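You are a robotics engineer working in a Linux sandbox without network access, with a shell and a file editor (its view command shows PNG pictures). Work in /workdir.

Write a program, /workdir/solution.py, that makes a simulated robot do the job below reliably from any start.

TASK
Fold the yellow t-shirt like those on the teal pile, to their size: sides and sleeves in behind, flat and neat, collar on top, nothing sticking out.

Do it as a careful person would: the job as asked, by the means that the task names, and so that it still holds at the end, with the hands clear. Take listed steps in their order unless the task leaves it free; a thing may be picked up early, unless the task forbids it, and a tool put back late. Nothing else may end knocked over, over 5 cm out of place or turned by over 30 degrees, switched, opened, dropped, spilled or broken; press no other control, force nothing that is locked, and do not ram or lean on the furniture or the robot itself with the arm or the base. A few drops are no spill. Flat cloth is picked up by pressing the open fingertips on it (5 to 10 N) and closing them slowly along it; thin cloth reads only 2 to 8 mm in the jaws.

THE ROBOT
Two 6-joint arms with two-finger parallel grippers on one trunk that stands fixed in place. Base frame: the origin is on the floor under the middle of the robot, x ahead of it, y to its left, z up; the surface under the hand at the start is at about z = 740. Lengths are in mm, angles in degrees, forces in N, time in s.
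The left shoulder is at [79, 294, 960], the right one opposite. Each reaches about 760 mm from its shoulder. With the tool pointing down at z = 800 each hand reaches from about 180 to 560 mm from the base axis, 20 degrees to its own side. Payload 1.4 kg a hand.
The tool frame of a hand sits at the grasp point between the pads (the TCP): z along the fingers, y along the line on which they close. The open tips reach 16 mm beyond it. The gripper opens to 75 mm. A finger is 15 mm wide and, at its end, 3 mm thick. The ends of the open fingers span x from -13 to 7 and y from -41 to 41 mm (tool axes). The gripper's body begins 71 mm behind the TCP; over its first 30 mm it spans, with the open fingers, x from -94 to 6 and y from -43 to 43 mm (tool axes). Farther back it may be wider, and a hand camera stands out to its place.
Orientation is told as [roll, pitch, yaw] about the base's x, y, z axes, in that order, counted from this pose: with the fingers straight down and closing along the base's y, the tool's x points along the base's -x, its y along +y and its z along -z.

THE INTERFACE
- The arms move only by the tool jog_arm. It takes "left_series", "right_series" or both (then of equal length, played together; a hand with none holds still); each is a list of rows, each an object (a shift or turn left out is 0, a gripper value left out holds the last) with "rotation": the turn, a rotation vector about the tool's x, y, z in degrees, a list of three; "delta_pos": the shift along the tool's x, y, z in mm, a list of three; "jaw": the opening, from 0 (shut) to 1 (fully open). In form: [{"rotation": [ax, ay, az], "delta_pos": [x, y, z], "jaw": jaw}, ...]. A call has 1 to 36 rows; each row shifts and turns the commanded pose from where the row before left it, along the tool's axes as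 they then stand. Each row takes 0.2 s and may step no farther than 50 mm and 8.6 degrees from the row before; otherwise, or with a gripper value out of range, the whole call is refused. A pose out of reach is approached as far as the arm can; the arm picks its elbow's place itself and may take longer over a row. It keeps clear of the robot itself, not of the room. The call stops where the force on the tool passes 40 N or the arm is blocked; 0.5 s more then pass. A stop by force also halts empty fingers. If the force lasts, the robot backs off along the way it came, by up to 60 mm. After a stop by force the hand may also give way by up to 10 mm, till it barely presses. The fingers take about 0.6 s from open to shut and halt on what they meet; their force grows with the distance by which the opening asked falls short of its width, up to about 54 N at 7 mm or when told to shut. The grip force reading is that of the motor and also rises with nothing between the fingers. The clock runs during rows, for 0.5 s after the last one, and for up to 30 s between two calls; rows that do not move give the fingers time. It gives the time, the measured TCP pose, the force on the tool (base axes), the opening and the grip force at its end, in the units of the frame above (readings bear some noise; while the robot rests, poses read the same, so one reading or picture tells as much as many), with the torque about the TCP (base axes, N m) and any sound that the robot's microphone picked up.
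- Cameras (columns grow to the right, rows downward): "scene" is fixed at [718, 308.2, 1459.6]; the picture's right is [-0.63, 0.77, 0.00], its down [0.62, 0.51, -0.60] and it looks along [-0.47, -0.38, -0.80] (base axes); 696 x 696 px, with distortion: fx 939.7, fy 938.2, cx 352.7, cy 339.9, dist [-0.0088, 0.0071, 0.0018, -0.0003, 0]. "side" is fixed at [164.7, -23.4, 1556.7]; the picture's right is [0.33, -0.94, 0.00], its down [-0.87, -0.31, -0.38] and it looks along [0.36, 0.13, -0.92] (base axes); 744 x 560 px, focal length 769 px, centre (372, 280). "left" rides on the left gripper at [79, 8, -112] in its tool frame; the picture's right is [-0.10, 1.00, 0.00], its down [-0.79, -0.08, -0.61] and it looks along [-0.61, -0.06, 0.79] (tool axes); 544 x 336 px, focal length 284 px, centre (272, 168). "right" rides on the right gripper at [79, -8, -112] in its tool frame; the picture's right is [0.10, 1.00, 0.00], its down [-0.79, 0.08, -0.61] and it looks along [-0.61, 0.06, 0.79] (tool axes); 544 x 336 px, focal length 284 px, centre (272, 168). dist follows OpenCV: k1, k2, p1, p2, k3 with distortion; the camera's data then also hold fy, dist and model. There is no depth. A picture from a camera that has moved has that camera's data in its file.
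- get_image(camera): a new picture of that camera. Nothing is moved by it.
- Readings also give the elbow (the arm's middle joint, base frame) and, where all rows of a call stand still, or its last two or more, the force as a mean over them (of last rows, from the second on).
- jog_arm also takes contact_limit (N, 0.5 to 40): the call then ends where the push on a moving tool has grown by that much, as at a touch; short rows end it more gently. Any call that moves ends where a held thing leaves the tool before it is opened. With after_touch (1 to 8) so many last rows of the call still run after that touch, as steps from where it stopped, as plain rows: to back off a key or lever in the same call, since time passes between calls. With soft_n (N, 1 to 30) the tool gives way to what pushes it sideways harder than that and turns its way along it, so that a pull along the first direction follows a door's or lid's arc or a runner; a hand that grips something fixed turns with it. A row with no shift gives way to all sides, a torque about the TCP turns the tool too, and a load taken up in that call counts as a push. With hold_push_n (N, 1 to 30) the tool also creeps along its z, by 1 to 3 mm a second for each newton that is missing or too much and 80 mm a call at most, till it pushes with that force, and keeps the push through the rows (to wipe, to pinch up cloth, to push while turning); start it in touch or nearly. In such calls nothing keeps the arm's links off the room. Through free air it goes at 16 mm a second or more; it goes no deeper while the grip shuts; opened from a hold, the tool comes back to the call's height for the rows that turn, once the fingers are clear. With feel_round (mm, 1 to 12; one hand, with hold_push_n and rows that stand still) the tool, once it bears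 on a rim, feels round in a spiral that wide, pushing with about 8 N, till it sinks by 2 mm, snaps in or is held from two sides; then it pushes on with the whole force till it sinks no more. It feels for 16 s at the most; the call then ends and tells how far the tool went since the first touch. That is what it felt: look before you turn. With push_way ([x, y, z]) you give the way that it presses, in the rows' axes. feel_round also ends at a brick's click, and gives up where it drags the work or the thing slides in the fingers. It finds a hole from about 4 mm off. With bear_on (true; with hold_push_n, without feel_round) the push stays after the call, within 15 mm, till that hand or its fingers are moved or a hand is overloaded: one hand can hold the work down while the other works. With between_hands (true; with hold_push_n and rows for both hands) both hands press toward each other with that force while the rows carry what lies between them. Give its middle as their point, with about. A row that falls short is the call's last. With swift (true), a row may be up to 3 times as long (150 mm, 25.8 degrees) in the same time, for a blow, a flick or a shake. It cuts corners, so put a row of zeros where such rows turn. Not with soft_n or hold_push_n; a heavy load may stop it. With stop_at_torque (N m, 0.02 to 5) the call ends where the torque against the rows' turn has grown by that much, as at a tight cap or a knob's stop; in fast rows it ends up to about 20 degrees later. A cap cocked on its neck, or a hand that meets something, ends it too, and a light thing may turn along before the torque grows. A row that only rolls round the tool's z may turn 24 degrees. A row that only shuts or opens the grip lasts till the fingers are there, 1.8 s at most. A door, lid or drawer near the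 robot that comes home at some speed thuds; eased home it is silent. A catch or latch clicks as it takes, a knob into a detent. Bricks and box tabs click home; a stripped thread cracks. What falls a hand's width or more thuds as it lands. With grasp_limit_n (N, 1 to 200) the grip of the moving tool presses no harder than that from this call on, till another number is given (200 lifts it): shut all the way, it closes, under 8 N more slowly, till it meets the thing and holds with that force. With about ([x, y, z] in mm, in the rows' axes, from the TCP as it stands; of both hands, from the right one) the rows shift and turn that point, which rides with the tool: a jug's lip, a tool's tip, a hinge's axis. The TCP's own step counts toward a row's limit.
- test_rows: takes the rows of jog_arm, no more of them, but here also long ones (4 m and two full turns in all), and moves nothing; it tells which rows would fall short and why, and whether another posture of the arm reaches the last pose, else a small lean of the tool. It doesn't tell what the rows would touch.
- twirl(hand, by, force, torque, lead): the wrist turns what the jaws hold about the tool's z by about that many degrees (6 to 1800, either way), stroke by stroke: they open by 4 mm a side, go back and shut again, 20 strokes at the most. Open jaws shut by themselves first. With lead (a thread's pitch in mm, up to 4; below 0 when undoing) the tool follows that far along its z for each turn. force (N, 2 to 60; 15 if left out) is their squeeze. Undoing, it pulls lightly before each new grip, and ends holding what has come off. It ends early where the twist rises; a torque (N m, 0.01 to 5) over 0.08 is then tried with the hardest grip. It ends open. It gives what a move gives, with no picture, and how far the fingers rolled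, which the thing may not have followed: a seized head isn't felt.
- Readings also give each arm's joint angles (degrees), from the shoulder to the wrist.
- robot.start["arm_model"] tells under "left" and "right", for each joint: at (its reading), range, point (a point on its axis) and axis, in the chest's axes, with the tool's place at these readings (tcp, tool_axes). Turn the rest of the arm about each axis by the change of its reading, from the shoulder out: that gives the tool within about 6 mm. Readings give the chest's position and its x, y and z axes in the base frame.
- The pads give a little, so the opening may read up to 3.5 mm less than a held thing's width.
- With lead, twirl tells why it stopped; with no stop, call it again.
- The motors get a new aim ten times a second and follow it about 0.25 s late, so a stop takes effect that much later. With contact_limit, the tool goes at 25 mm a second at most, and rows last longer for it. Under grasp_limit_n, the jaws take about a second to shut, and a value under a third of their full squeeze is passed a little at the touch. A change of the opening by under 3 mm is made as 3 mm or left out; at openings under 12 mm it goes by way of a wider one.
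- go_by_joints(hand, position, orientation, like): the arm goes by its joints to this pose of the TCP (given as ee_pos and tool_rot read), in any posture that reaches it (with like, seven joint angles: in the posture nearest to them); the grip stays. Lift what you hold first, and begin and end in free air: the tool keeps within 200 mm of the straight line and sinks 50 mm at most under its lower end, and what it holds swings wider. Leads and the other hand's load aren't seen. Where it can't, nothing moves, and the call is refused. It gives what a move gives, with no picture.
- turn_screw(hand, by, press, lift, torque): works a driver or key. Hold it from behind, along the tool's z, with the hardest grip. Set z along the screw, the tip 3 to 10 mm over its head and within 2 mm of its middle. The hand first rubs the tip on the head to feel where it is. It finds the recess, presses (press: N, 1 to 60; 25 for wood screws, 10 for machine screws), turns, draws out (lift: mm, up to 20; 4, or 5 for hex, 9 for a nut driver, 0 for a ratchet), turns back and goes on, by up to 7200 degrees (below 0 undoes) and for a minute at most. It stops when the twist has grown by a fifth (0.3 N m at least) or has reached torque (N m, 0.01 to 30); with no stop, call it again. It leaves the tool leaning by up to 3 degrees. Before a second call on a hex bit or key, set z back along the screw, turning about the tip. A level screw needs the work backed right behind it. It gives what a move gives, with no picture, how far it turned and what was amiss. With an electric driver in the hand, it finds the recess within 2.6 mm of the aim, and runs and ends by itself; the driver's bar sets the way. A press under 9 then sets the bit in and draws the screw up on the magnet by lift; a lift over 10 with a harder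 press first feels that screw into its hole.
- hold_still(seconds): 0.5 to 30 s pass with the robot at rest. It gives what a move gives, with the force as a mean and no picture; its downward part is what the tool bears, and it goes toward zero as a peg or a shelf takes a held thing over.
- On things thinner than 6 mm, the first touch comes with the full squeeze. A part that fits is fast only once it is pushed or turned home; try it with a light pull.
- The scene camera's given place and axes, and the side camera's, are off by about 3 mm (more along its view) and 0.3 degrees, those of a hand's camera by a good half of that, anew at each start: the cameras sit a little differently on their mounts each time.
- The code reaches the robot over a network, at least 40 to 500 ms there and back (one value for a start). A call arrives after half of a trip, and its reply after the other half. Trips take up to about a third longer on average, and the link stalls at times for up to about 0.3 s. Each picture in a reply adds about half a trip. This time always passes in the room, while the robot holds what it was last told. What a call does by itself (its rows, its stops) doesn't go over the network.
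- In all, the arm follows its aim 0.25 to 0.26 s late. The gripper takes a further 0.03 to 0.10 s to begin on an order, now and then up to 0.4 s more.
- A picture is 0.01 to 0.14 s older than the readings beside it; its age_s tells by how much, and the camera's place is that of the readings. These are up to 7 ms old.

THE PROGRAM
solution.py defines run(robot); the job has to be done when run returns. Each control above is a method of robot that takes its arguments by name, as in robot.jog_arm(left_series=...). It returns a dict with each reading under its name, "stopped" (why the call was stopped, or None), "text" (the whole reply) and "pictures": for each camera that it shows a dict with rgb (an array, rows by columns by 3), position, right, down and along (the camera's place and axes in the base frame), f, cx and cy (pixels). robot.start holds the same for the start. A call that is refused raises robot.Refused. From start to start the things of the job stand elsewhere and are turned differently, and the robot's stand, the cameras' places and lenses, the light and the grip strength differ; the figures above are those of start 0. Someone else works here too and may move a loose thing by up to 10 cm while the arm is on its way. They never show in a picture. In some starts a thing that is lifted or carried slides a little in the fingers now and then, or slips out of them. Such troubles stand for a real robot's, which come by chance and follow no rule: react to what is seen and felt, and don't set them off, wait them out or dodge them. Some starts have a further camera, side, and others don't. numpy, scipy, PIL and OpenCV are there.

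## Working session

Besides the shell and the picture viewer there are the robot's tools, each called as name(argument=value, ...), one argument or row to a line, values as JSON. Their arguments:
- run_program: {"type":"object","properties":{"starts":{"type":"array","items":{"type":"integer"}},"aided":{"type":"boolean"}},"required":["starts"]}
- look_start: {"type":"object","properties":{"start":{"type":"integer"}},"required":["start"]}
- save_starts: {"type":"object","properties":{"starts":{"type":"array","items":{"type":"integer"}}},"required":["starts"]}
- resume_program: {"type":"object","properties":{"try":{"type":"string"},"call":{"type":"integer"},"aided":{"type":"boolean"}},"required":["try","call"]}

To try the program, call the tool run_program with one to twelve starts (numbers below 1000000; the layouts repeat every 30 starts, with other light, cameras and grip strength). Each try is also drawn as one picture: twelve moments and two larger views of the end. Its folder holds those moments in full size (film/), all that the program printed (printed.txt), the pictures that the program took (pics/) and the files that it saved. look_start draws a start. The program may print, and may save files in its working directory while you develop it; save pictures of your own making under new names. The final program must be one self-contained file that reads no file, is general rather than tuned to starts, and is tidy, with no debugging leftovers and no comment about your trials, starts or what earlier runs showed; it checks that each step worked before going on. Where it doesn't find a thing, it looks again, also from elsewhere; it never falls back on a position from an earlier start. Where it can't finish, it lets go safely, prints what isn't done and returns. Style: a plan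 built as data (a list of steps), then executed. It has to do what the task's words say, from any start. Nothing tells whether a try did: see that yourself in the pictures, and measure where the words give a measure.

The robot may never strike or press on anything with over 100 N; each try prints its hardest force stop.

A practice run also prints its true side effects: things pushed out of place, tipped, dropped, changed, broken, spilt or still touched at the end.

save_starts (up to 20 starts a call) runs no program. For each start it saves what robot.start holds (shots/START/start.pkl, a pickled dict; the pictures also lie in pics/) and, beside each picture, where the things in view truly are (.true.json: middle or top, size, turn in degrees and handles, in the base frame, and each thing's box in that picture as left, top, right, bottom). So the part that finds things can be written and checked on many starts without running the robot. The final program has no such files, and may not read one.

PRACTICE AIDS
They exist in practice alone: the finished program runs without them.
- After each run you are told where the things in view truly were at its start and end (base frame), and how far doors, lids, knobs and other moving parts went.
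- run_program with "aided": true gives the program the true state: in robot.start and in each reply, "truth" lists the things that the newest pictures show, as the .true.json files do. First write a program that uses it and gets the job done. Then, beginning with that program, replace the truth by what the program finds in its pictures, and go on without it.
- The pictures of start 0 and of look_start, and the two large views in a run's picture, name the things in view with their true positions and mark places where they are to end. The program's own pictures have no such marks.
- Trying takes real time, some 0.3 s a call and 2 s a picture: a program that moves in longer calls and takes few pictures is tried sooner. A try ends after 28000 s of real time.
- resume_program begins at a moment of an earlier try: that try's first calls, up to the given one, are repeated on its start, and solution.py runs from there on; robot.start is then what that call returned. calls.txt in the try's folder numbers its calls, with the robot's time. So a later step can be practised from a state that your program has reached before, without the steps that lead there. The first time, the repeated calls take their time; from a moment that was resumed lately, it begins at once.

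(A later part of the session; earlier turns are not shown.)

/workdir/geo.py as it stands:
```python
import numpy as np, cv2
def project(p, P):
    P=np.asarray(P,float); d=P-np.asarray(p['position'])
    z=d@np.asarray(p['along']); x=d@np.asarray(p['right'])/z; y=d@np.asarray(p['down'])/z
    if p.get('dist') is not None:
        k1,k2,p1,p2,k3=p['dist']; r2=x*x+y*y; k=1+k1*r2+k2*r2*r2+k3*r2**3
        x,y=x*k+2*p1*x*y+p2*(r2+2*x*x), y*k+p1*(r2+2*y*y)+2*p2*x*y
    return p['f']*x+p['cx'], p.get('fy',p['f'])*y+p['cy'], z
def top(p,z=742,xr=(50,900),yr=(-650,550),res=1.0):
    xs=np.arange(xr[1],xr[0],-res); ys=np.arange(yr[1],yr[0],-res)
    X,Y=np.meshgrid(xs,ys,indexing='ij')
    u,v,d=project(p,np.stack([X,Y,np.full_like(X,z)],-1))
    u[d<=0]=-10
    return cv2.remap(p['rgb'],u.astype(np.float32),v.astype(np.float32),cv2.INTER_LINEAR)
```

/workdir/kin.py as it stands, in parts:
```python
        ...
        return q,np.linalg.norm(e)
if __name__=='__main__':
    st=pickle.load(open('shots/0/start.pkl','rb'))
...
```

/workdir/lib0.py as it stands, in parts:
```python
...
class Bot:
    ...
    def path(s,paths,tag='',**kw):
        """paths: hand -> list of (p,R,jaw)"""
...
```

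run_program(
  starts=[12],
  aided=true,
)

```text
start 12: the program ran to its end; ended at 36 s after 27 calls; force stops 0; side effects: none; picture: runs/005_start12/film.png
truly, at the start (base frame, mm): yellow t-shirt middle [458.0, 43.0, 742.0], its own corners (two of the hem, then the upper outer ends) [[253.0, -108.0, 742.0], [252.0, 193.0, 742.0], [558.0, 274.0, 743.0], [560.0, -187.0, 743.0]], the middle of its top edge [638.0, 44.0, 742.0], 100% lying open; folded teal t-shirt middle [454.0, -393.0, 770.0], turned -81.0 degrees; folded teal t-shirt middle [459.0, -384.0, 750.0], turned -83.0 degrees
truly, at the end (base frame, mm): yellow t-shirt middle [446.0, 45.0, 744.0], its own corners (two of the hem, then the upper outer ends) [[238.0, -89.0, 742.0], [264.0, 83.0, 756.0], [522.0, 263.0, 741.0], [542.0, -180.0, 743.0]], the middle of its top edge [627.0, 49.0, 742.0], 92% lying open; folded teal t-shirt middle [454.0, -393.0, 770.0], turned -81.0 degrees; glazed lid middle [414.0, 545.0, 758.0], turned 0.0 degrees; folded teal t-shirt middle [459.0, -384.0, 750.0], turned -83.0 degrees; short divider middle [414.0, 725.0, 770.0], turned 0.0 degrees; divider rack middle [414.0, 725.0, 753.0], turned -90.0 degrees; short divider middle [414.0, 757.0, 770.0], turned 0.0 degrees
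0, -89.0, 742.0], [541.0, -180.0, 743.0], [551.0, 279.0, 742.0], [255.0, 174.0, 769.0]], 'top_z': 787.0, 'own_corners': [[238.0, -89.0, 742.0], [255.0, 174.0, 769.0], [551.0, 279.0, 742.0], [541.0, -180.0, 743.0]], 'lies_open': 1.0, 'neck': [627.0, 48.0, 742.0]}]
[11 83s t=27.5] over l cmd=[280. 117. 790.] pos=[279.6, 116.6, 801.9] rot=[-0.8, 0.2, 0.0] F=[-3.1, 2.4, 1.0] M=[-0.04, -0.02, -0.05] w=3.2 g=12.7 stop=None
[12 89s t=29.0] over l cmd=[285.  77. 755.] pos=[283.3, 78.6, 769.8] rot=[-0.5, 0.4, -0.1] F=[-1.6, 2.1, 1.2] M=[-0.02, 0.04, -0.01] w=3.5 g=12.8 stop=None
[90s t=None] pic left [{'name': 'yellow t-shirt', 'centre': [446.0, 44.0, 744.0], 'corners': [[238.0, -89.0, 742.0], [531.0, -187.0, 743.0], [642.0, 99.0, 742.0], [510.0, 268.0, 742.0]], 'top_z': 772.0, 'own_corners': [[238.0, -89.0, 742.0], [265.0, 91.0, 754.0], [521.0, 262.0, 742.0], [542.0, -180.0, 743.0]], 'lies_open': 0.91, 'neck': [627.0, 49.0, 742.0]}]
[92s t=None] pic side [{'name': 'yellow t-shirt', 'centre': [446.0, 44.0, 744.0], 'corners': [[238.0, -89.0, 742.0], [531.0, -187.0, 743.0], [642.0, 99.0, 742.0], [510.0, 268.0, 742.0]], 'top_z': 772.0, 'own_corners': [[238.0, -89.0, 742.0], [265.0, 91.0, 754.0], [521.0, 262.0, 742.0], [542.0, -180.0, 743.0]], 'lies_open': 0.91, 'neck': [627.0, 49.0, 742.0]}]
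[13 99s t=31.3] open l cmd=[285.  77. 755.] pos=[283.6, 77.7, 769.4] rot=[-0.6, 0.4, -0.1] F=[-0.1, 0.4, 0.8] M=[-0.02, 0.01, -0.04] w=30.4 g=0.1 stop=None
[14 105s t=32.8] up l cmd=[285.  77. 835.] pos=[283.7, 78.6, 844.8] rot=[-0.3, 0.7, -0.1] F=[0.2, -0.1, -1.4] M=[-0.08, -0.02, -0.01] w=30.4 g=0.1 stop=None
[15 108s t=35.5] park l cmd=[260. 480. 950.] pos=[259.7, 478.7, 961.7] rot=[0.2, -0.3, 30.1] F=[-3.2, -3.4, -1.9] M=[0.02, -0.06, 0.03] w=30.4 g=0.0 stop=None
[109s t=None] pic side [{'name': 'yellow t-shirt', 'centre': [446.0, 45.0, 744.0], 'corners': [[238.0, -89.0, 742.0], [531.0, -187.0, 743.0], [642.0, 99.0, 742.0], [510.0, 268.0, 742.0]], 'top_z': 765.0, 'own_corners': [[238.0, -89.0, 742.0], [264.0, 83.0, 756.0], [522.0, 263.0, 741.0], [542.0, -180.0, 743.0]], 'lies_open': 0.92, 'neck': [627.0, 49.0, 742.0]}]
[110s t=None] pic scene [{'name': 'yellow t-shirt', 'centre': [446.0, 45.0, 744.0], 'corners': [[238.0, -89.0, 742.0], [531.0, -187.0, 743.0], [642.0, 99.0, 742.0], [510.0, 268.0, 742.0]], 'top_z': 765.0, 'own_corners': [[238.0, -89.0, 742.0], [264.0, 83.0, 756.0], [522.0, 263.0, 741.0], [542.0, -180.0, 743.0]], 'lies_open': 0.92, 'neck': [627.0, 49.0, 742.0]}]
```

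```bash
cd /workdir; ls -R runs/005_start12; cut -c1-420 runs/005_start12/printed.txt; cat runs/005_start12/calls.txt | cut -c1-200
```

```text
runs/005_start12:
calls.txt
film
film.png
pics
printed.txt
solution.py

runs/005_start12/film:
00_0s.png
01_7s.png
02_7s.png
03_13s.png
04_23s.png
05_23s.png
06_26s.png
07_26s.png
08_31s.png
09_36s.png
10_36s.png
11_36s.png

runs/005_start12/pics:
000_left.json
000_left.png
000_right.json
000_right.png
000_scene.json
000_scene.png
000_side.json
000_side.png
004_side.json
004_side.png
008_left.json
008_left.png
013_left.json
013_left.png
016_left.json
016_left.png
017_side.json
017_side.png
019_left.json
019_left.png
020_side.json
020_side.png
021_scene.json
021_scene.png
024_left.json
024_left.png
025_side.json
025_side.png
030_side.json
030_side.png
031_scene.json
031_scene.png
[{'name': 'yellow t-shirt', 'centre': [458.0, 43.0, 742.0], 'corners': [[252.0, 193.0, 742.0], [253.0, -108.0, 742.0], [560.0, -187.0, 743.0], [558.0, 274.0, 743.0]], 'top_z': 748.0, 'own_corners': [[253.0, -108.0, 742.0], [252.0, 193.0, 742.0], [558.0, 274.0, 743.0], [560.0, -187.0, 743.0]], 'lies_open': 1.0, 'neck': [638.0, 44.0, 742.0]}, {'name': 'folded teal t-shirt', 'centre': [454.0, -393.0, 770.0], 'size': [18
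[1 1s t=1.1] still l cmd=[312.8 115.5 980.7] pos=[312.9, 115.5, 980.7] rot=[-0.3, 0.0, -0.2] F=[-0.3, -0.2, 0.2] M=[0.02, 0.0, 0.01] w=75.0 g=0.1 stop=None
time: 1.1
left_ee_pos: [312.9, 115.5, 980.7]
left_tool_rot: [-0.3, 0.0, -0.2]
left_wrist_force: [-0.3, -0.2, 0.2]
left_mean force: [-0.06, 0.01, 0.14]
left_moment: [0.02, 0.0, 0.01]
left_gripper_width: 75.0
left_grip_force: 0.1
left_joint angles: [31.8, 16.9, 0.0, 84.9, 78.0, 89.7, 31.6]
left_elbow: [142.1, 248.9, 1213.0]
right_ee_pos: [354.2, -174.0, 952.3]
right_tool_rot: [0.4, 0.0, 0.0]
right_wrist_force: [-0.2, -0.8, 0.6]
right_mean force: [0.11, 0.01, 0.05]
right_moment: [-0.03, 0.02, -0.01]
right_gripper_width: 75.0
right_grip_force: 0.1
right_joint angles: [20.3, 19.6, 0.0, 87.8, 72.4, 89.6, 20.3]
right_elbow: [162.0, -262.1, 1208.9]
left joints allow a turn about the tool's z of: [160.0, -80.0]
chest position: [0.1, -0.0, 959.9]
chest axes: [[1.0, 0.0, 0.0], [0.0, 1.0, 0.0], [0.0, 0.0, 1.0]]
dict_keys(['stopped', 'text', 'time', 'left_ee_pos', 'left_tool_rot', 'left_wrist_force', 'left_mean force', 'left_moment', 'left_gripper_width', 'left_grip_force', 'left_joint angles', 'left_elbow', 'right_ee_pos', 'right_tool_rot', 'right_wrist_force', 'right_mean force', 'right_moment', 'right_gripper_width', 'right_grip_force', 'right_joint angles', 'right_elbow', "left joints allow a turn about the tool's z of",
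[2 1s t=2.2] still l cmd=[312.8 115.5 980.7] pos=[312.9, 115.5, 980.7] rot=[-0.3, 0.0, -0.2] F=[0.4, -0.4, -0.2] M=[-0.02, 0.0, 0.02] w=75.0 g=0.0 stop=None
[3 3s t=4.7] park l cmd=[260. 480. 950.] pos=[257.3, 476.3, 949.5] rot=[0.3, 0.1, 30.0] F=[-3.5, -4.4, -1.7] M=[-0.04, -0.02, 0.02] w=75.0 g=0.1 stop=None
[3 3s t=4.7] park r cmd=[ 260. -480.  950.] pos=[260.3, -477.8, 950.3] rot=[-0.3, -0.1, -29.7] F=[0.9, 0.0, -0.2] M=[0.06, -0.04, 0.02] w=75.0 g=0.1 stop=None
[3s t=None] pic side [{'name': 'yellow t-shirt', 'centre': [458.0, 43.0, 742.0], 'corners': [[252.0, 193.0, 742.0], [253.0, -108.0, 742.0], [560.0, -187.0, 743.0], [558.0, 274.0, 743.0]], 'top_z': 748.0, 'own_corners': [[253.0, -108.0, 742.0], [252.0, 193.0, 742.0], [558.0, 274.0, 743.0], [560.0, -187.0, 743.0]], 'lies_open': 1.0, 'neck': [638.0, 44.0, 742.0]}]
taken
[4 6s t=7.3] above l cmd=[275. 172. 800.] pos=[275.8, 173.1, 803.8] rot=[-0.2, 0.2, 0.2] F=[-2.7, 2.5, 0.4] M=[0.0, 0.02, -0.06] w=45.1 g=0.1 stop=None
[5 7s t=8.8] above l cmd=[275. 172. 775.] pos=[277.3, 172.1, 778.9] rot=[-0.3, 0.0, 0.2] F=[0.1, 1.0, 0.7] M=[-0.04, 0.02, -0.01] w=45.1 g=0.2 stop=None
[8s t=None] pic left [{'name': 'yellow t-shirt', 'centre': [458.0, 43.0, 742.0], 'corners': [[252.0, 193.0, 742.0], [253.0, -108.0, 742.0], [560.0, -187.0, 743.0], [558.0, 274.0, 743.0]], 'top_z': 748.0, 'own_corners': [[253.0, -108.0, 742.0], [252.0, 193.0, 742.0], [558.0, 274.0, 743.0], [560.0, -187.0, 743.0]], 'lies_open': 1.0, 'neck': [638.0, 44.0, 742.0]}]
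[6 12s t=11.2] touch l cmd=[275. 172. 735.] pos=[276.1, 171.4, 759.5] rot=[-0.2, 0.3, 0.2] F=[1.3, 0.8, 0.7] M=[0.03, 0.03, 0.0] w=45.1 g=0.0 stop=stopped in row 7 (left hand): the force on the tool changed by as much as was asked; the commanded pose now lies on the row's line, as far along as the tool got
time: 11.2
left_ee_pos: [276.1, 171.4, 759.5]
left_tool_rot: [-0.2, 0.3, 0.2]
left_wrist_force: [1.3, 0.8, 0.7]
left_moment: [0.03, 0.03, 0.0]
left_gripper_width: 45.1
left_grip_force: 0.0
left_joint angles: [26.1, 25.8, 0.0, 129.7, 24.7, 89.7, 26.3]
left_elbow: [181.0, 241.1, 1197.9]
right_ee_pos: [260.4, -478.3, 950.4]
right_tool_rot: [-0.3, -0.2, -29.9]
right_wrist_force: [0.3, 0.4, 0.1]
right_moment: [0.0, 0.03, 0.0]
right_gripper_width: 75.0
right_grip_force: 0.0
right_joint angles: [-39.9, 8.7, 0.0, 101.9, 69.1, 90.3, -10.0]
right_elbow: [106.1, -339.0, 1220.9]
left joints allow a turn about the tool's z of: [150.0, -90.0]
chest position: [0.1, -0.0, 959.9]
chest axes: [[1.0, 0.0, 0.0], [0.0, 1.0, 0.0], [0.0, 0.0, 1.0]]
stopped in row 7 (left hand): the force on the tool changed by as much as was asked; the commanded pose now lies on the row's line, as far along as the tool got
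[7 17s t=12.6] still l cmd=[275. 172. 735.] pos=[276.4, 171.5, 759.5] rot=[-0.2, 0.2, 0.2] F=[0.5, -0.2, 0.4] M=[0.0, 0.03, 0.01] w=45.1 g=0.0 stop=None
[8 25s t=14.3] push l cmd=[275. 172. 735.] pos=[276.5, 171.1, 758.3] rot=[-0.2, 0.1, 0.2] F=[-0.9, 1.3, 8.0] M=[-0.14, 0.0, -0.01] w=44.9 g=0.0 stop=None
time: 14.3
left_ee_pos: [276.5, 171.1, 758.3]
left_tool_rot: [-0.2, 0.1, 0.2]
left_wrist_force: [-0.9, 1.3, 8.0]
left_mean force: [0.0, 1.35, 6.95]
left_moment: [-0.14, 0.0, -0.01]
left_gripper_width: 44.9
left_grip_force: 0.0
left_joint angles: [26.1, 25.9, 0.0, 129.9, 24.2, 89.7, 26.3]
left_elbow: [182.0, 240.1, 1197.0]
right_ee_pos: [260.4, -478.3, 950.4]
right_tool_rot: [-0.3, -0.2, -29.9]
right_wrist_force: [-1.2, 0.3, -0.6]
right_mean force: [-0.04, 0.08, 0.11]
right_moment: [0.04, 0.0, -0.07]
right_gripper_width: 75.0
right_grip_force: 0.1
right_joint angles: [-39.9, 8.7, 0.0, 101.9, 69.1, 90.3, -10.0]
right_elbow: [106.1, -339.0, 1220.9]
left joints allow a turn about the tool's z of: [150.0, -90.0]
chest position: [0.0, -0.0, 959.9]
chest axes: [[1.0, 0.0, 0.0001], [0.0, 1.0, 0.0], [-0.0001, 0.0, 1.0]]
[27s t=None] pic left [{'name': 'yellow t-shirt', 'centre': [458.0, 43.0, 742.0], 'corners': [[252.0, 193.0, 743.0], [253.0, -108.0, 742.0], [560.0, -187.0, 743.0], [558.0, 274.0, 743.0]], 'top_z': 747.0, 'own_corners': [[253.0, -108.0, 742.0], [252.0, 193.0, 743.0], [558.0, 274.0, 743.0], [560.0, -187.0, 743.0]], 'lies_open': 1.0, 'neck': [638.0, 44.0, 742.0]}]
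[9 60s t=22.7] pinch l cmd=[275. 172. 735.] pos=[277.0, 164.0, 757.7] rot=[-2.1, 0.1, 0.0] F=[-0.8, 0.1, 10.5] M=[-0.05, -0.02, 0.01] w=3.7 g=14.2 stop=None
time: 22.7
left_ee_pos: [277.0, 164.0, 757.7]
left_tool_rot: [-2.1, 0.1, 0.0]
left_wrist_force: [-0.8, 0.1, 10.5]
left_mean force: [-0.58, 0.35, 9.83]
left_moment: [-0.05, -0.02, 0.01]
left_gripper_width: 3.7
left_grip_force: 14.2
left_joint angles: [26.4, 26.2, 0.0, 129.8, 23.2, 88.0, 26.4]
left_elbow: [182.0, 239.0, 1196.8]
right_ee_pos: [260.4, -478.3, 950.4]
right_tool_rot: [-0.3, -0.2, -29.9]
right_wrist_force: [0.2, 1.0, 0.9]
right_mean force: [0.05, 0.06, -0.04]
right_moment: [-0.03, -0.04, -0.02]
right_gripper_width: 75.0
right_grip_force: 0.1
right_joint angles: [-39.9, 8.7, 0.0, 101.9, 69.1, 90.3, -10.0]
right_elbow: [106.1, -339.0, 1220.9]
left joints allow a turn about the tool's z of: [150.0, -90.0]
chest position: [0.0, -0.1, 959.9]
chest axes: [[1.0, 0.0, 0.0001], [0.0, 1.0, 0.0001], [-0.0001, -0.0001, 1.0]]
[61s t=None] pic left [{'name': 'yellow t-shirt', 'centre': [451.0, 50.0, 742.0], 'corners': [[242.0, -92.0, 742.0], [545.0, -182.0, 742.0], [556.0, 276.0, 742.0], [259.0, 176.0, 751.0]], 'top_z': 761.0, 'own_corners': [[242.0, -92.0, 742.0], [262.0, 178.0, 742.0], [556.0, 276.0, 742.0], [545.0, -182.0, 742.0]], 'lies_open': 1.0, 'neck': [632.0, 45.0, 742.0]}]
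[64s t=None] pic side [{'name': 'yellow t-shirt', 'centre': [451.0, 50.0, 742.0], 'corners': [[242.0, -92.0, 742.0], [545.0, -182.0, 742.0], [556.0, 276.0, 742.0], [259.0, 176.0, 751.0]], 'top_z': 761.0, 'own_corners': [[242.0, -92.0, 742.0], [262.0, 178.0, 742.0], [556.0, 276.0, 742.0], [545.0, -182.0, 742.0]], 'lies_open': 1.0, 'neck': [632.0, 45.0, 742.0]}]
[10 72s t=25.0] lift l cmd=[275. 162. 775.] pos=[273.5, 161.7, 784.9] rot=[-0.6, 0.6, 0.0] F=[-0.1, 0.9, -1.4] M=[-0.06, 0.01, 0.0] w=3.2 g=12.5 stop=None
[73s t=None] pic left [{'name': 'yellow t-shirt', 'centre': [447.0, 52.0, 744.0], 'corners': [[238.0, -89.0, 742.0], [541.0, -180.0, 743.0], [551.0, 279.0, 742.0], [255.0, 174.0, 769.0]], 'top_z': 787.0, 'own_corners': [[238.0, -89.0, 742.0], [255.0, 174.0, 769.0], [551.0, 279.0, 742.0], [541.0, -180.0, 743.0]], 'lies_open': 1.0, 'neck': [627.0, 48.0, 742.0]}]
[75s t=None] pic side [{'name': 'yellow t-shirt', 'centre': [447.0, 52.0, 744.0], 'corners': [[238.0, -89.0, 742.0], [541.0, -180.0, 743.0], [551.0, 279.0, 742.0], [255.0, 174.0, 769.0]], 'top_z': 787.0, 'own_corners': [[238.0, -89.0, 742.0], [255.0, 174.0, 769.0], [551.0, 279.0, 742.0], [541.0, -180.0, 743.0]], 'lies_open': 1.0, 'neck': [627.0, 48.0, 742.0]}]
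[77s t=None] pic scene [{'name': 'yellow t-shirt', 'centre': [447.0, 52.0, 744.0], 'corners': [[238.0, -89.0, 742.0], [541.0, -180.0, 743.0], [551.0, 279.0, 742.0], [255.0, 174.0, 769.0]], 'top_z': 787.0, 'own_corners': [[238.0, -89.0, 742.0], [255.0, 174.0, 769.0], [551.0, 279.0, 742.0], [541.0, -180.0, 743.0]], 'lies_open': 1.0, 'neck': [627.0, 48.0, 742.0]}]
[11 83s t=27.5] over l cmd=[280. 117. 790.] pos=[279.6, 116.6, 801.9] rot=[-0.8, 0.2, 0.0] F=[-3.1, 2.4, 1.0] M=[-0.04, -0.02, -0.05] w=3.2 g=12.7 stop=None
[12 89s t=29.0] over l cmd=[285.  77. 755.] pos=[283.3, 78.6, 769.8] rot=[-0.5, 0.4, -0.1] F=[-1.6, 2.1, 1.2] M=[-0.02, 0.04, -0.01] w=3.5 g=12.8 stop=None
[90s t=None] pic left [{'name': 'yellow t-shirt', 'centre': [446.0, 44.0, 744.0], 'corners': [[238.0, -89.0, 742.0], [531.0, -187.0, 743.0], [642.0, 99.0, 742.0], [510.0, 268.0, 742.0]], 'top_z': 772.0, 'own_corners': [[238.0, -89.0, 742.0], [265.0, 91.0, 754.0], [521.0, 262.0, 742.0], [542.0, -180.0, 743.0]], 'lies_open': 0.91, 'neck': [627.0, 49.0, 742.0]}]
[92s t=None] pic side [{'name': 'yellow t-shirt', 'centre': [446.0, 44.0, 744.0], 'corners': [[238.0, -89.0, 742.0], [531.0, -187.0, 743.0], [642.0, 99.0, 742.0], [510.0, 268.0, 742.0]], 'top_z': 772.0, 'own_corners': [[238.0, -89.0, 742.0], [265.0, 91.0, 754.0], [521.0, 262.0, 742.0], [542.0, -180.0, 743.0]], 'lies_open': 0.91, 'neck': [627.0, 49.0, 742.0]}]
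[13 99s t=31.3] open l cmd=[285.  77. 755.] pos=[283.6, 77.7, 769.4] rot=[-0.6, 0.4, -0.1] F=[-0.1, 0.4, 0.8] M=[-0.02, 0.01, -0.04] w=30.4 g=0.1 stop=None
[14 105s t=32.8] up l cmd=[285.  77. 835.] pos=[283.7, 78.6, 844.8] rot=[-0.3, 0.7, -0.1] F=[0.2, -0.1, -1.4] M=[-0.08, -0.02, -0.01] w=30.4 g=0.1 stop=None
[15 108s t=35.5] park l cmd=[260. 480. 950.] pos=[259.7, 478.7, 961.7] rot=[0.2, -0.3, 30.1] F=[-3.2, -3.4, -1.9] M=[0.02, -0.06, 0.03] w=30.4 g=0.0 stop=None
[109s t=None] pic side [{'name': 'yellow t-shirt', 'centre': [446.0, 45.0, 744.0], 'corners': [[238.0, -89.0, 742.0], [531.0, -187.0, 743.0], [642.0, 99.0, 742.0], [510.0, 268.0, 742.0]], 'top_z': 765.0, 'own_corners': [[238.0, -89.0, 742.0], [264.0, 83.0, 756.0], [522.0, 263.0, 741.0], [542.0, -180.0, 743.0]], 'lies_open': 0.92, 'neck': [627.0, 49.0, 742.0]}]
[110s t=None] pic scene [{'name': 'yellow t-shirt', 'centre': [446.0, 45.0, 744.0], 'corners': [[238.0, -89.0, 742.0], [531.0, -187.0, 743.0], [642.0, 99.0, 742.0], [510.0, 268.0, 742.0]], 'top_z': 765.0, 'own_corners': [[238.0, -89.0, 742.0], [264.0, 83.0, 756.0], [522.0, 263.0, 741.0], [542.0, -180.0, 743.0]], 'lies_open': 0.92, 'neck': [627.0, 49.0, 742.0]}]
1 1.1 s jog_arm
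2 2.2 s jog_arm
3 4.7 s jog_arm
4 4.9 s get_image
5 7.3 s jog_arm
6 8.8 s jog_arm
7 9.0 s get_image
8 11.2 s jog_arm
9 12.6 s jog_arm
10 14.3 s jog_arm
11 14.5 s get_image
12 22.7 s jog_arm
13 22.9 s get_image
14 23.2 s get_image
15 25.0 s jog_arm
16 25.2 s get_image
17 25.5 s get_image
18 25.8 s get_image
19 27.5 s jog_arm
20 29.0 s jog_arm
21 29.2 s get_image
22 29.5 s get_image
23 31.3 s jog_arm
24 32.8 s jog_arm
25 35.5 s jog_arm
26 35.8 s get_image
27 36.1 s get_image
```

View /workdir/runs/005_start12/film.png

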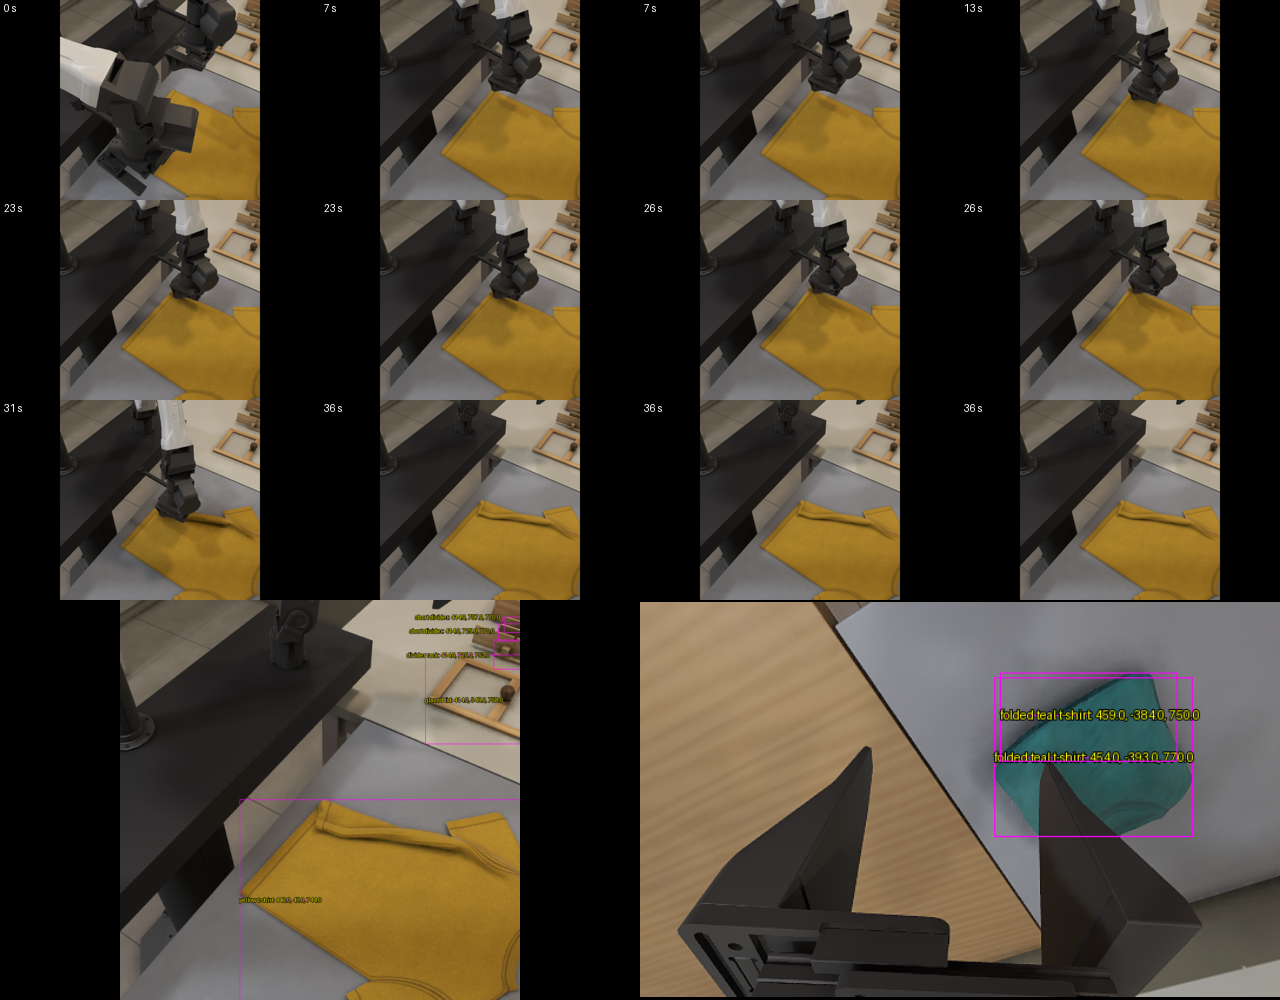

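```bash
cd /workdir; cat > vw.py <<'E'
import sys,json,glob,numpy as np,cv2,os
from geo import *
def load(f):
    p=json.load(open(f[:-4]+'.json')); p['rgb']=cv2.imread(f)[:,:,::-1].copy(); return p
def sheet(run,sel=None,out='view/sheet.png',cols=4,w=450,box=(120,780,-330,400),raw=('left','right')):
    ims=[]
    for f in sorted(glob.glob(run+'/pics/*.png')):
        n=os.path.basename(f)[:-4]
        if n.startswith('000') and not (sel and n in sel): continue
        if sel and not any(s in n for s in sel): continue
        p=load(f)
        if any(r in n for r in raw): im=p['rgb']
        else: im=top(p,745,box[:2],box[2:],max(box[3]-box[2],box[1]-box[0])/w)
        sc=w/max(im.shape[:2]); im=cv2.resize(im,None,fx=sc,fy=sc,interpolation=cv2.INTER_AREA)
        h=int(w*0.92); c=np.zeros((h,w,3),np.uint8); im=im[:h,:w]; c[:im.shape[0],:im.shape[1]]=im
        cv2.putText(c,n,(5,20),0,0.6,(255,0,255),2); ims.append(c)
    while len(ims)%cols: ims.append(np.zeros_like(ims[0]))
    cv2.imwrite(out,np.vstack([np.hstack(ims[i:i+cols]) for i in range(0,len(ims),cols)])[:,:,::-1])
if __name__=='__main__':
    import argparse
    a=argparse.ArgumentParser(); a.add_argument('run'); a.add_argument('-s',nargs='*'); a.add_argument('-c',type=int,default=4); a.add_argument('-w',type=int,default=450); a.add_argument('-b',nargs=4,type=int,default=(120,780,-330,400)); a.add_argument('-r',nargs='*',default=('left','right')); a.add_argument('-o',default='view/sheet.png')
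    a=a.parse_args(); sheet(a.run,a.s,a.o,a.c,a.w,a.b,a.r)
E
python3 vw.py runs/005_start12 -r left right scene
```

```text
(no output)
```

View /workdir/view/sheet.png

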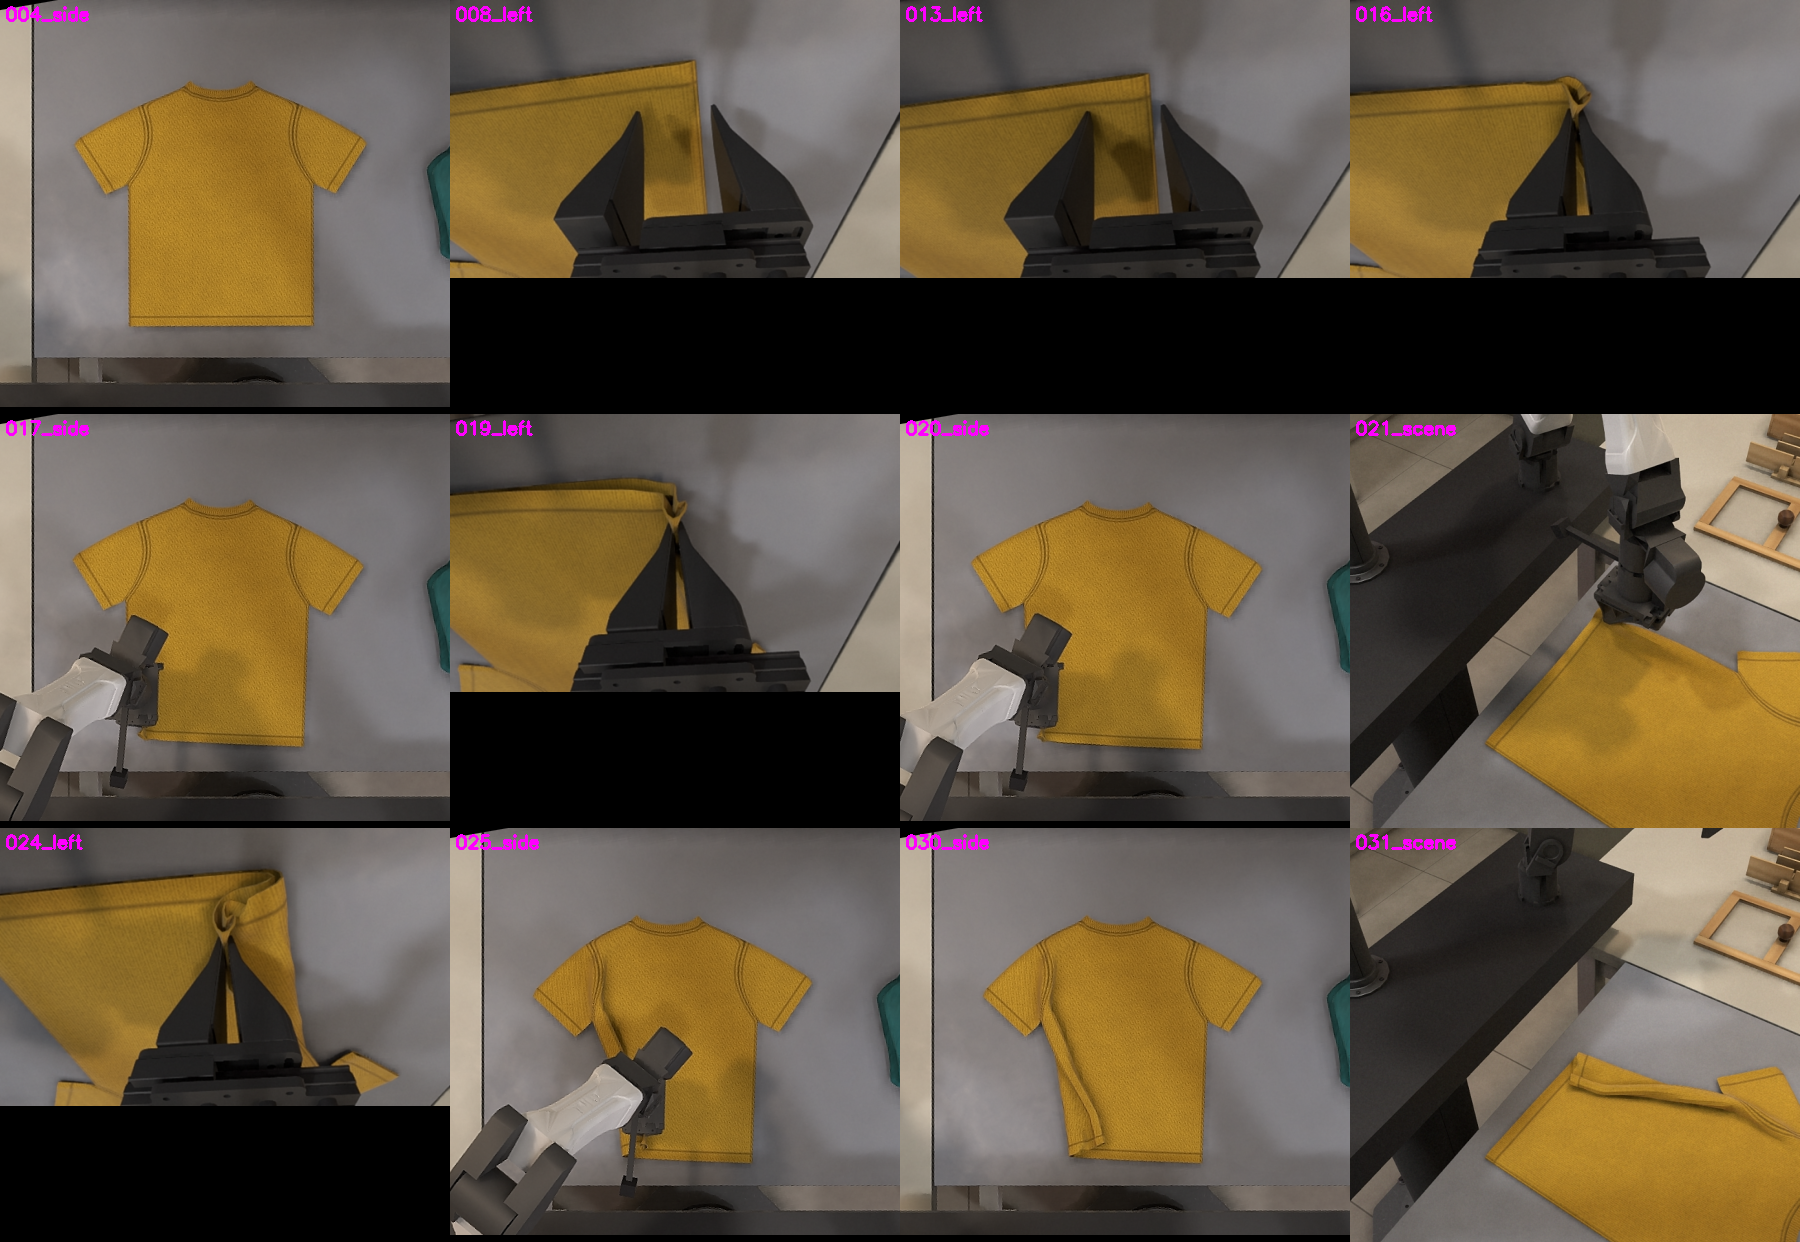

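```bash
cd /workdir; python3 -c "
import cv2,numpy as np
a=[cv2.imread('runs/005_start12/pics/%s.png'%n)[20:230,170:400] for n in ('013_left','016_left','019_left','024_left')]
a=[cv2.resize(x,None,fx=2,fy=2,interpolation=cv2.INTER_CUBIC) for x in a]
b=cv2.imread('runs/005_start12/pics/031_scene.png')[330:696,150:696]
b=cv2.resize(b,(1840,int(366*1840/546)),interpolation=cv2.INTER_CUBIC)
cv2.imwrite('view/z.png',np.vstack([np.hstack(a),b[:900]]))
"
```

```text
(no output)
```

View /workdir/view/z.png

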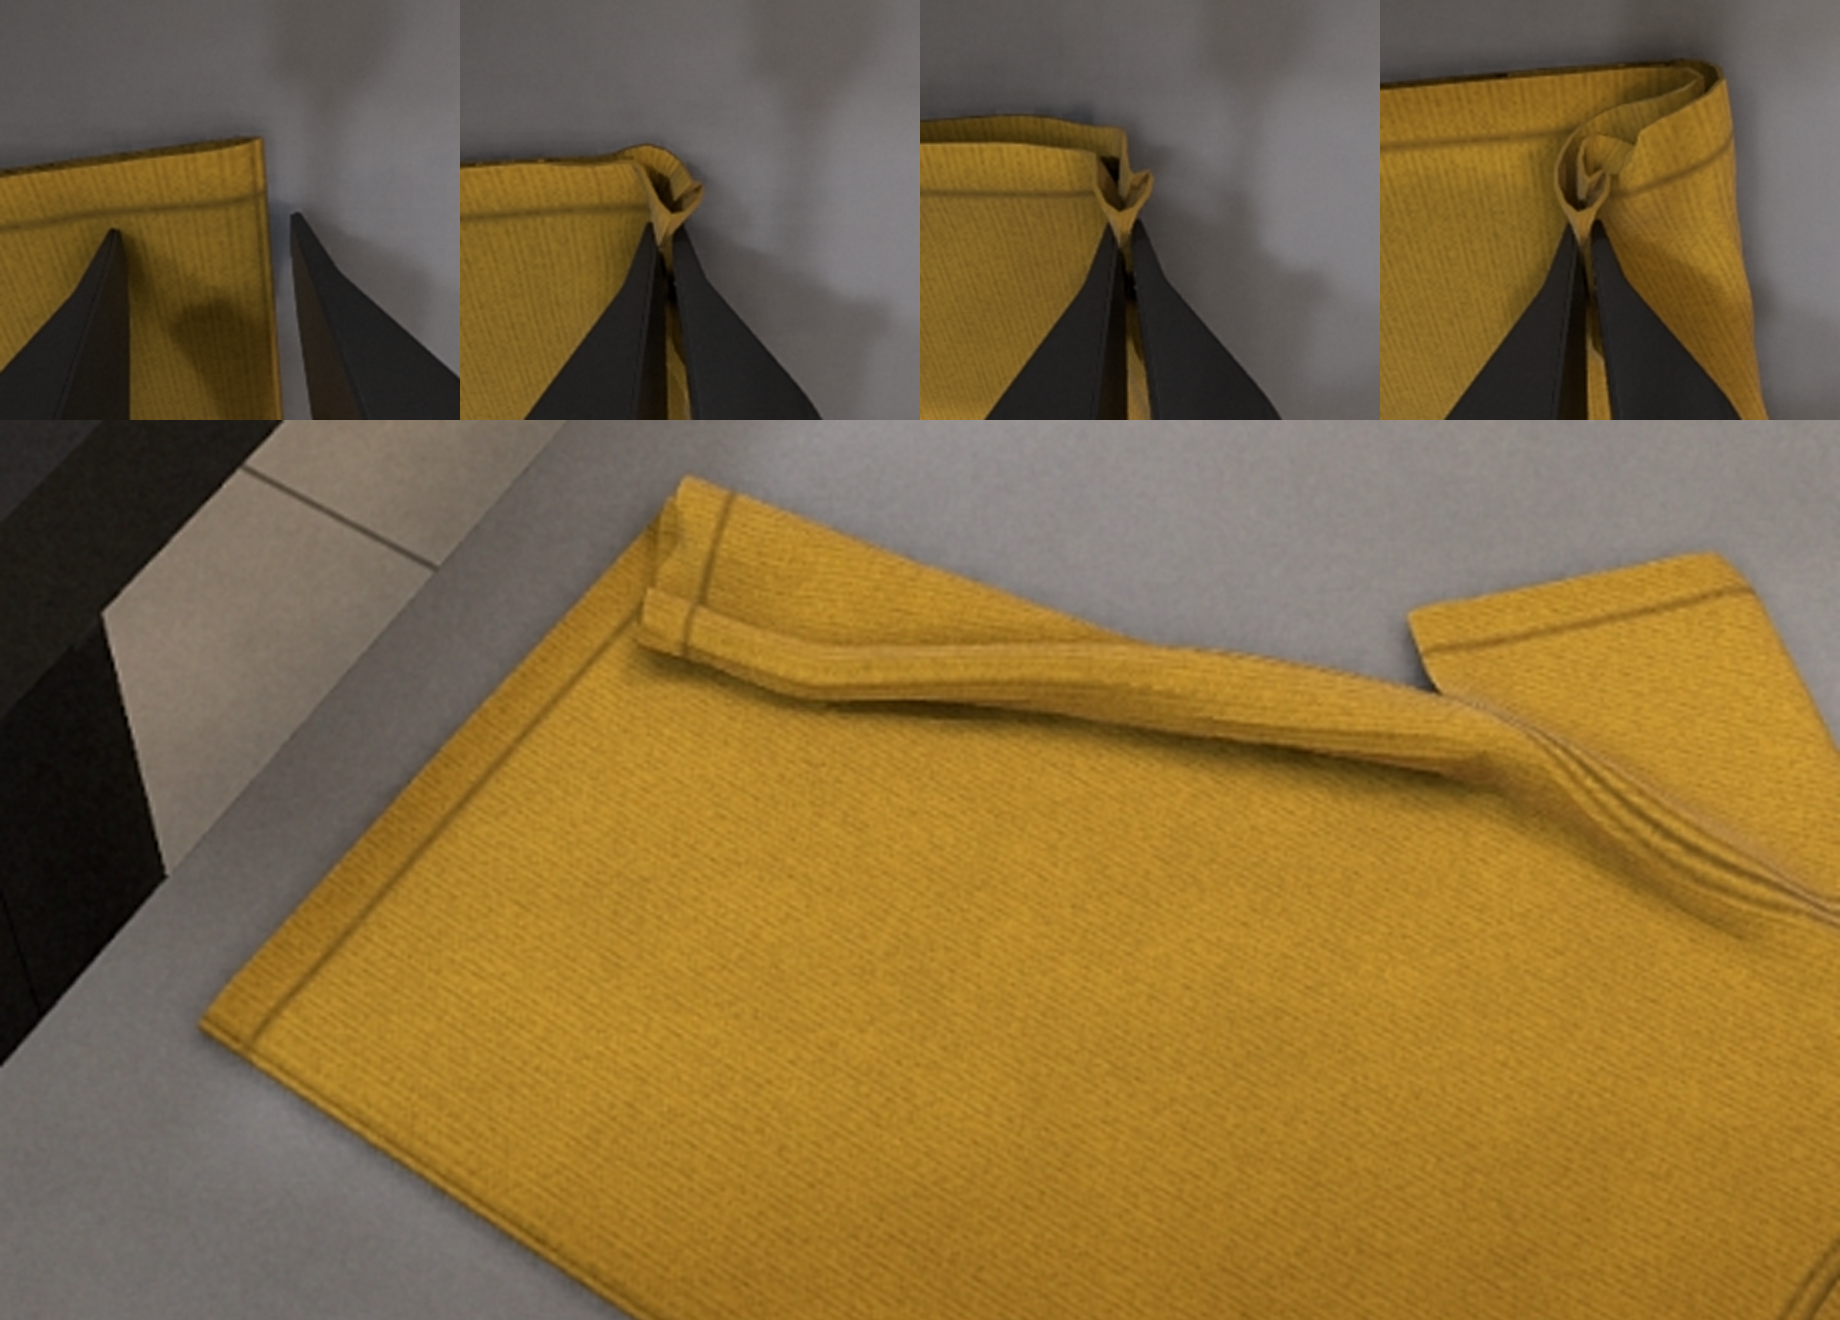

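```bash
cd /workdir; python3 -c "
import pickle,numpy as np,cv2
from geo import *
ims=[]
for i in range(30):
    s=pickle.load(open(f'shots/{i}/start.pkl','rb'))
    a=top(s['pictures']['side'],740,(0,900),(-650,550),4); b=top(s['pictures']['scene'],740,(0,900),(-650,550),4)
    m=a.sum(2)==0; a[m]=b[m]
    for x in (100,150,200,250,300):
        r=int((900-x)/4); a[r,::6]=(255,0,0) if x%100==0 else (0,255,255)
    a[::6,int(550/4)]=(255,0,0)
    cv2.putText(a,str(i),(5,20),0,0.7,(255,0,255),2); ims.append(a)
cv2.imwrite('view/z.png',np.vstack([np.hstack(ims[i:i+6]) for i in range(0,30,6)])[:,:,::-1])
"
```

```text
(no output)
```

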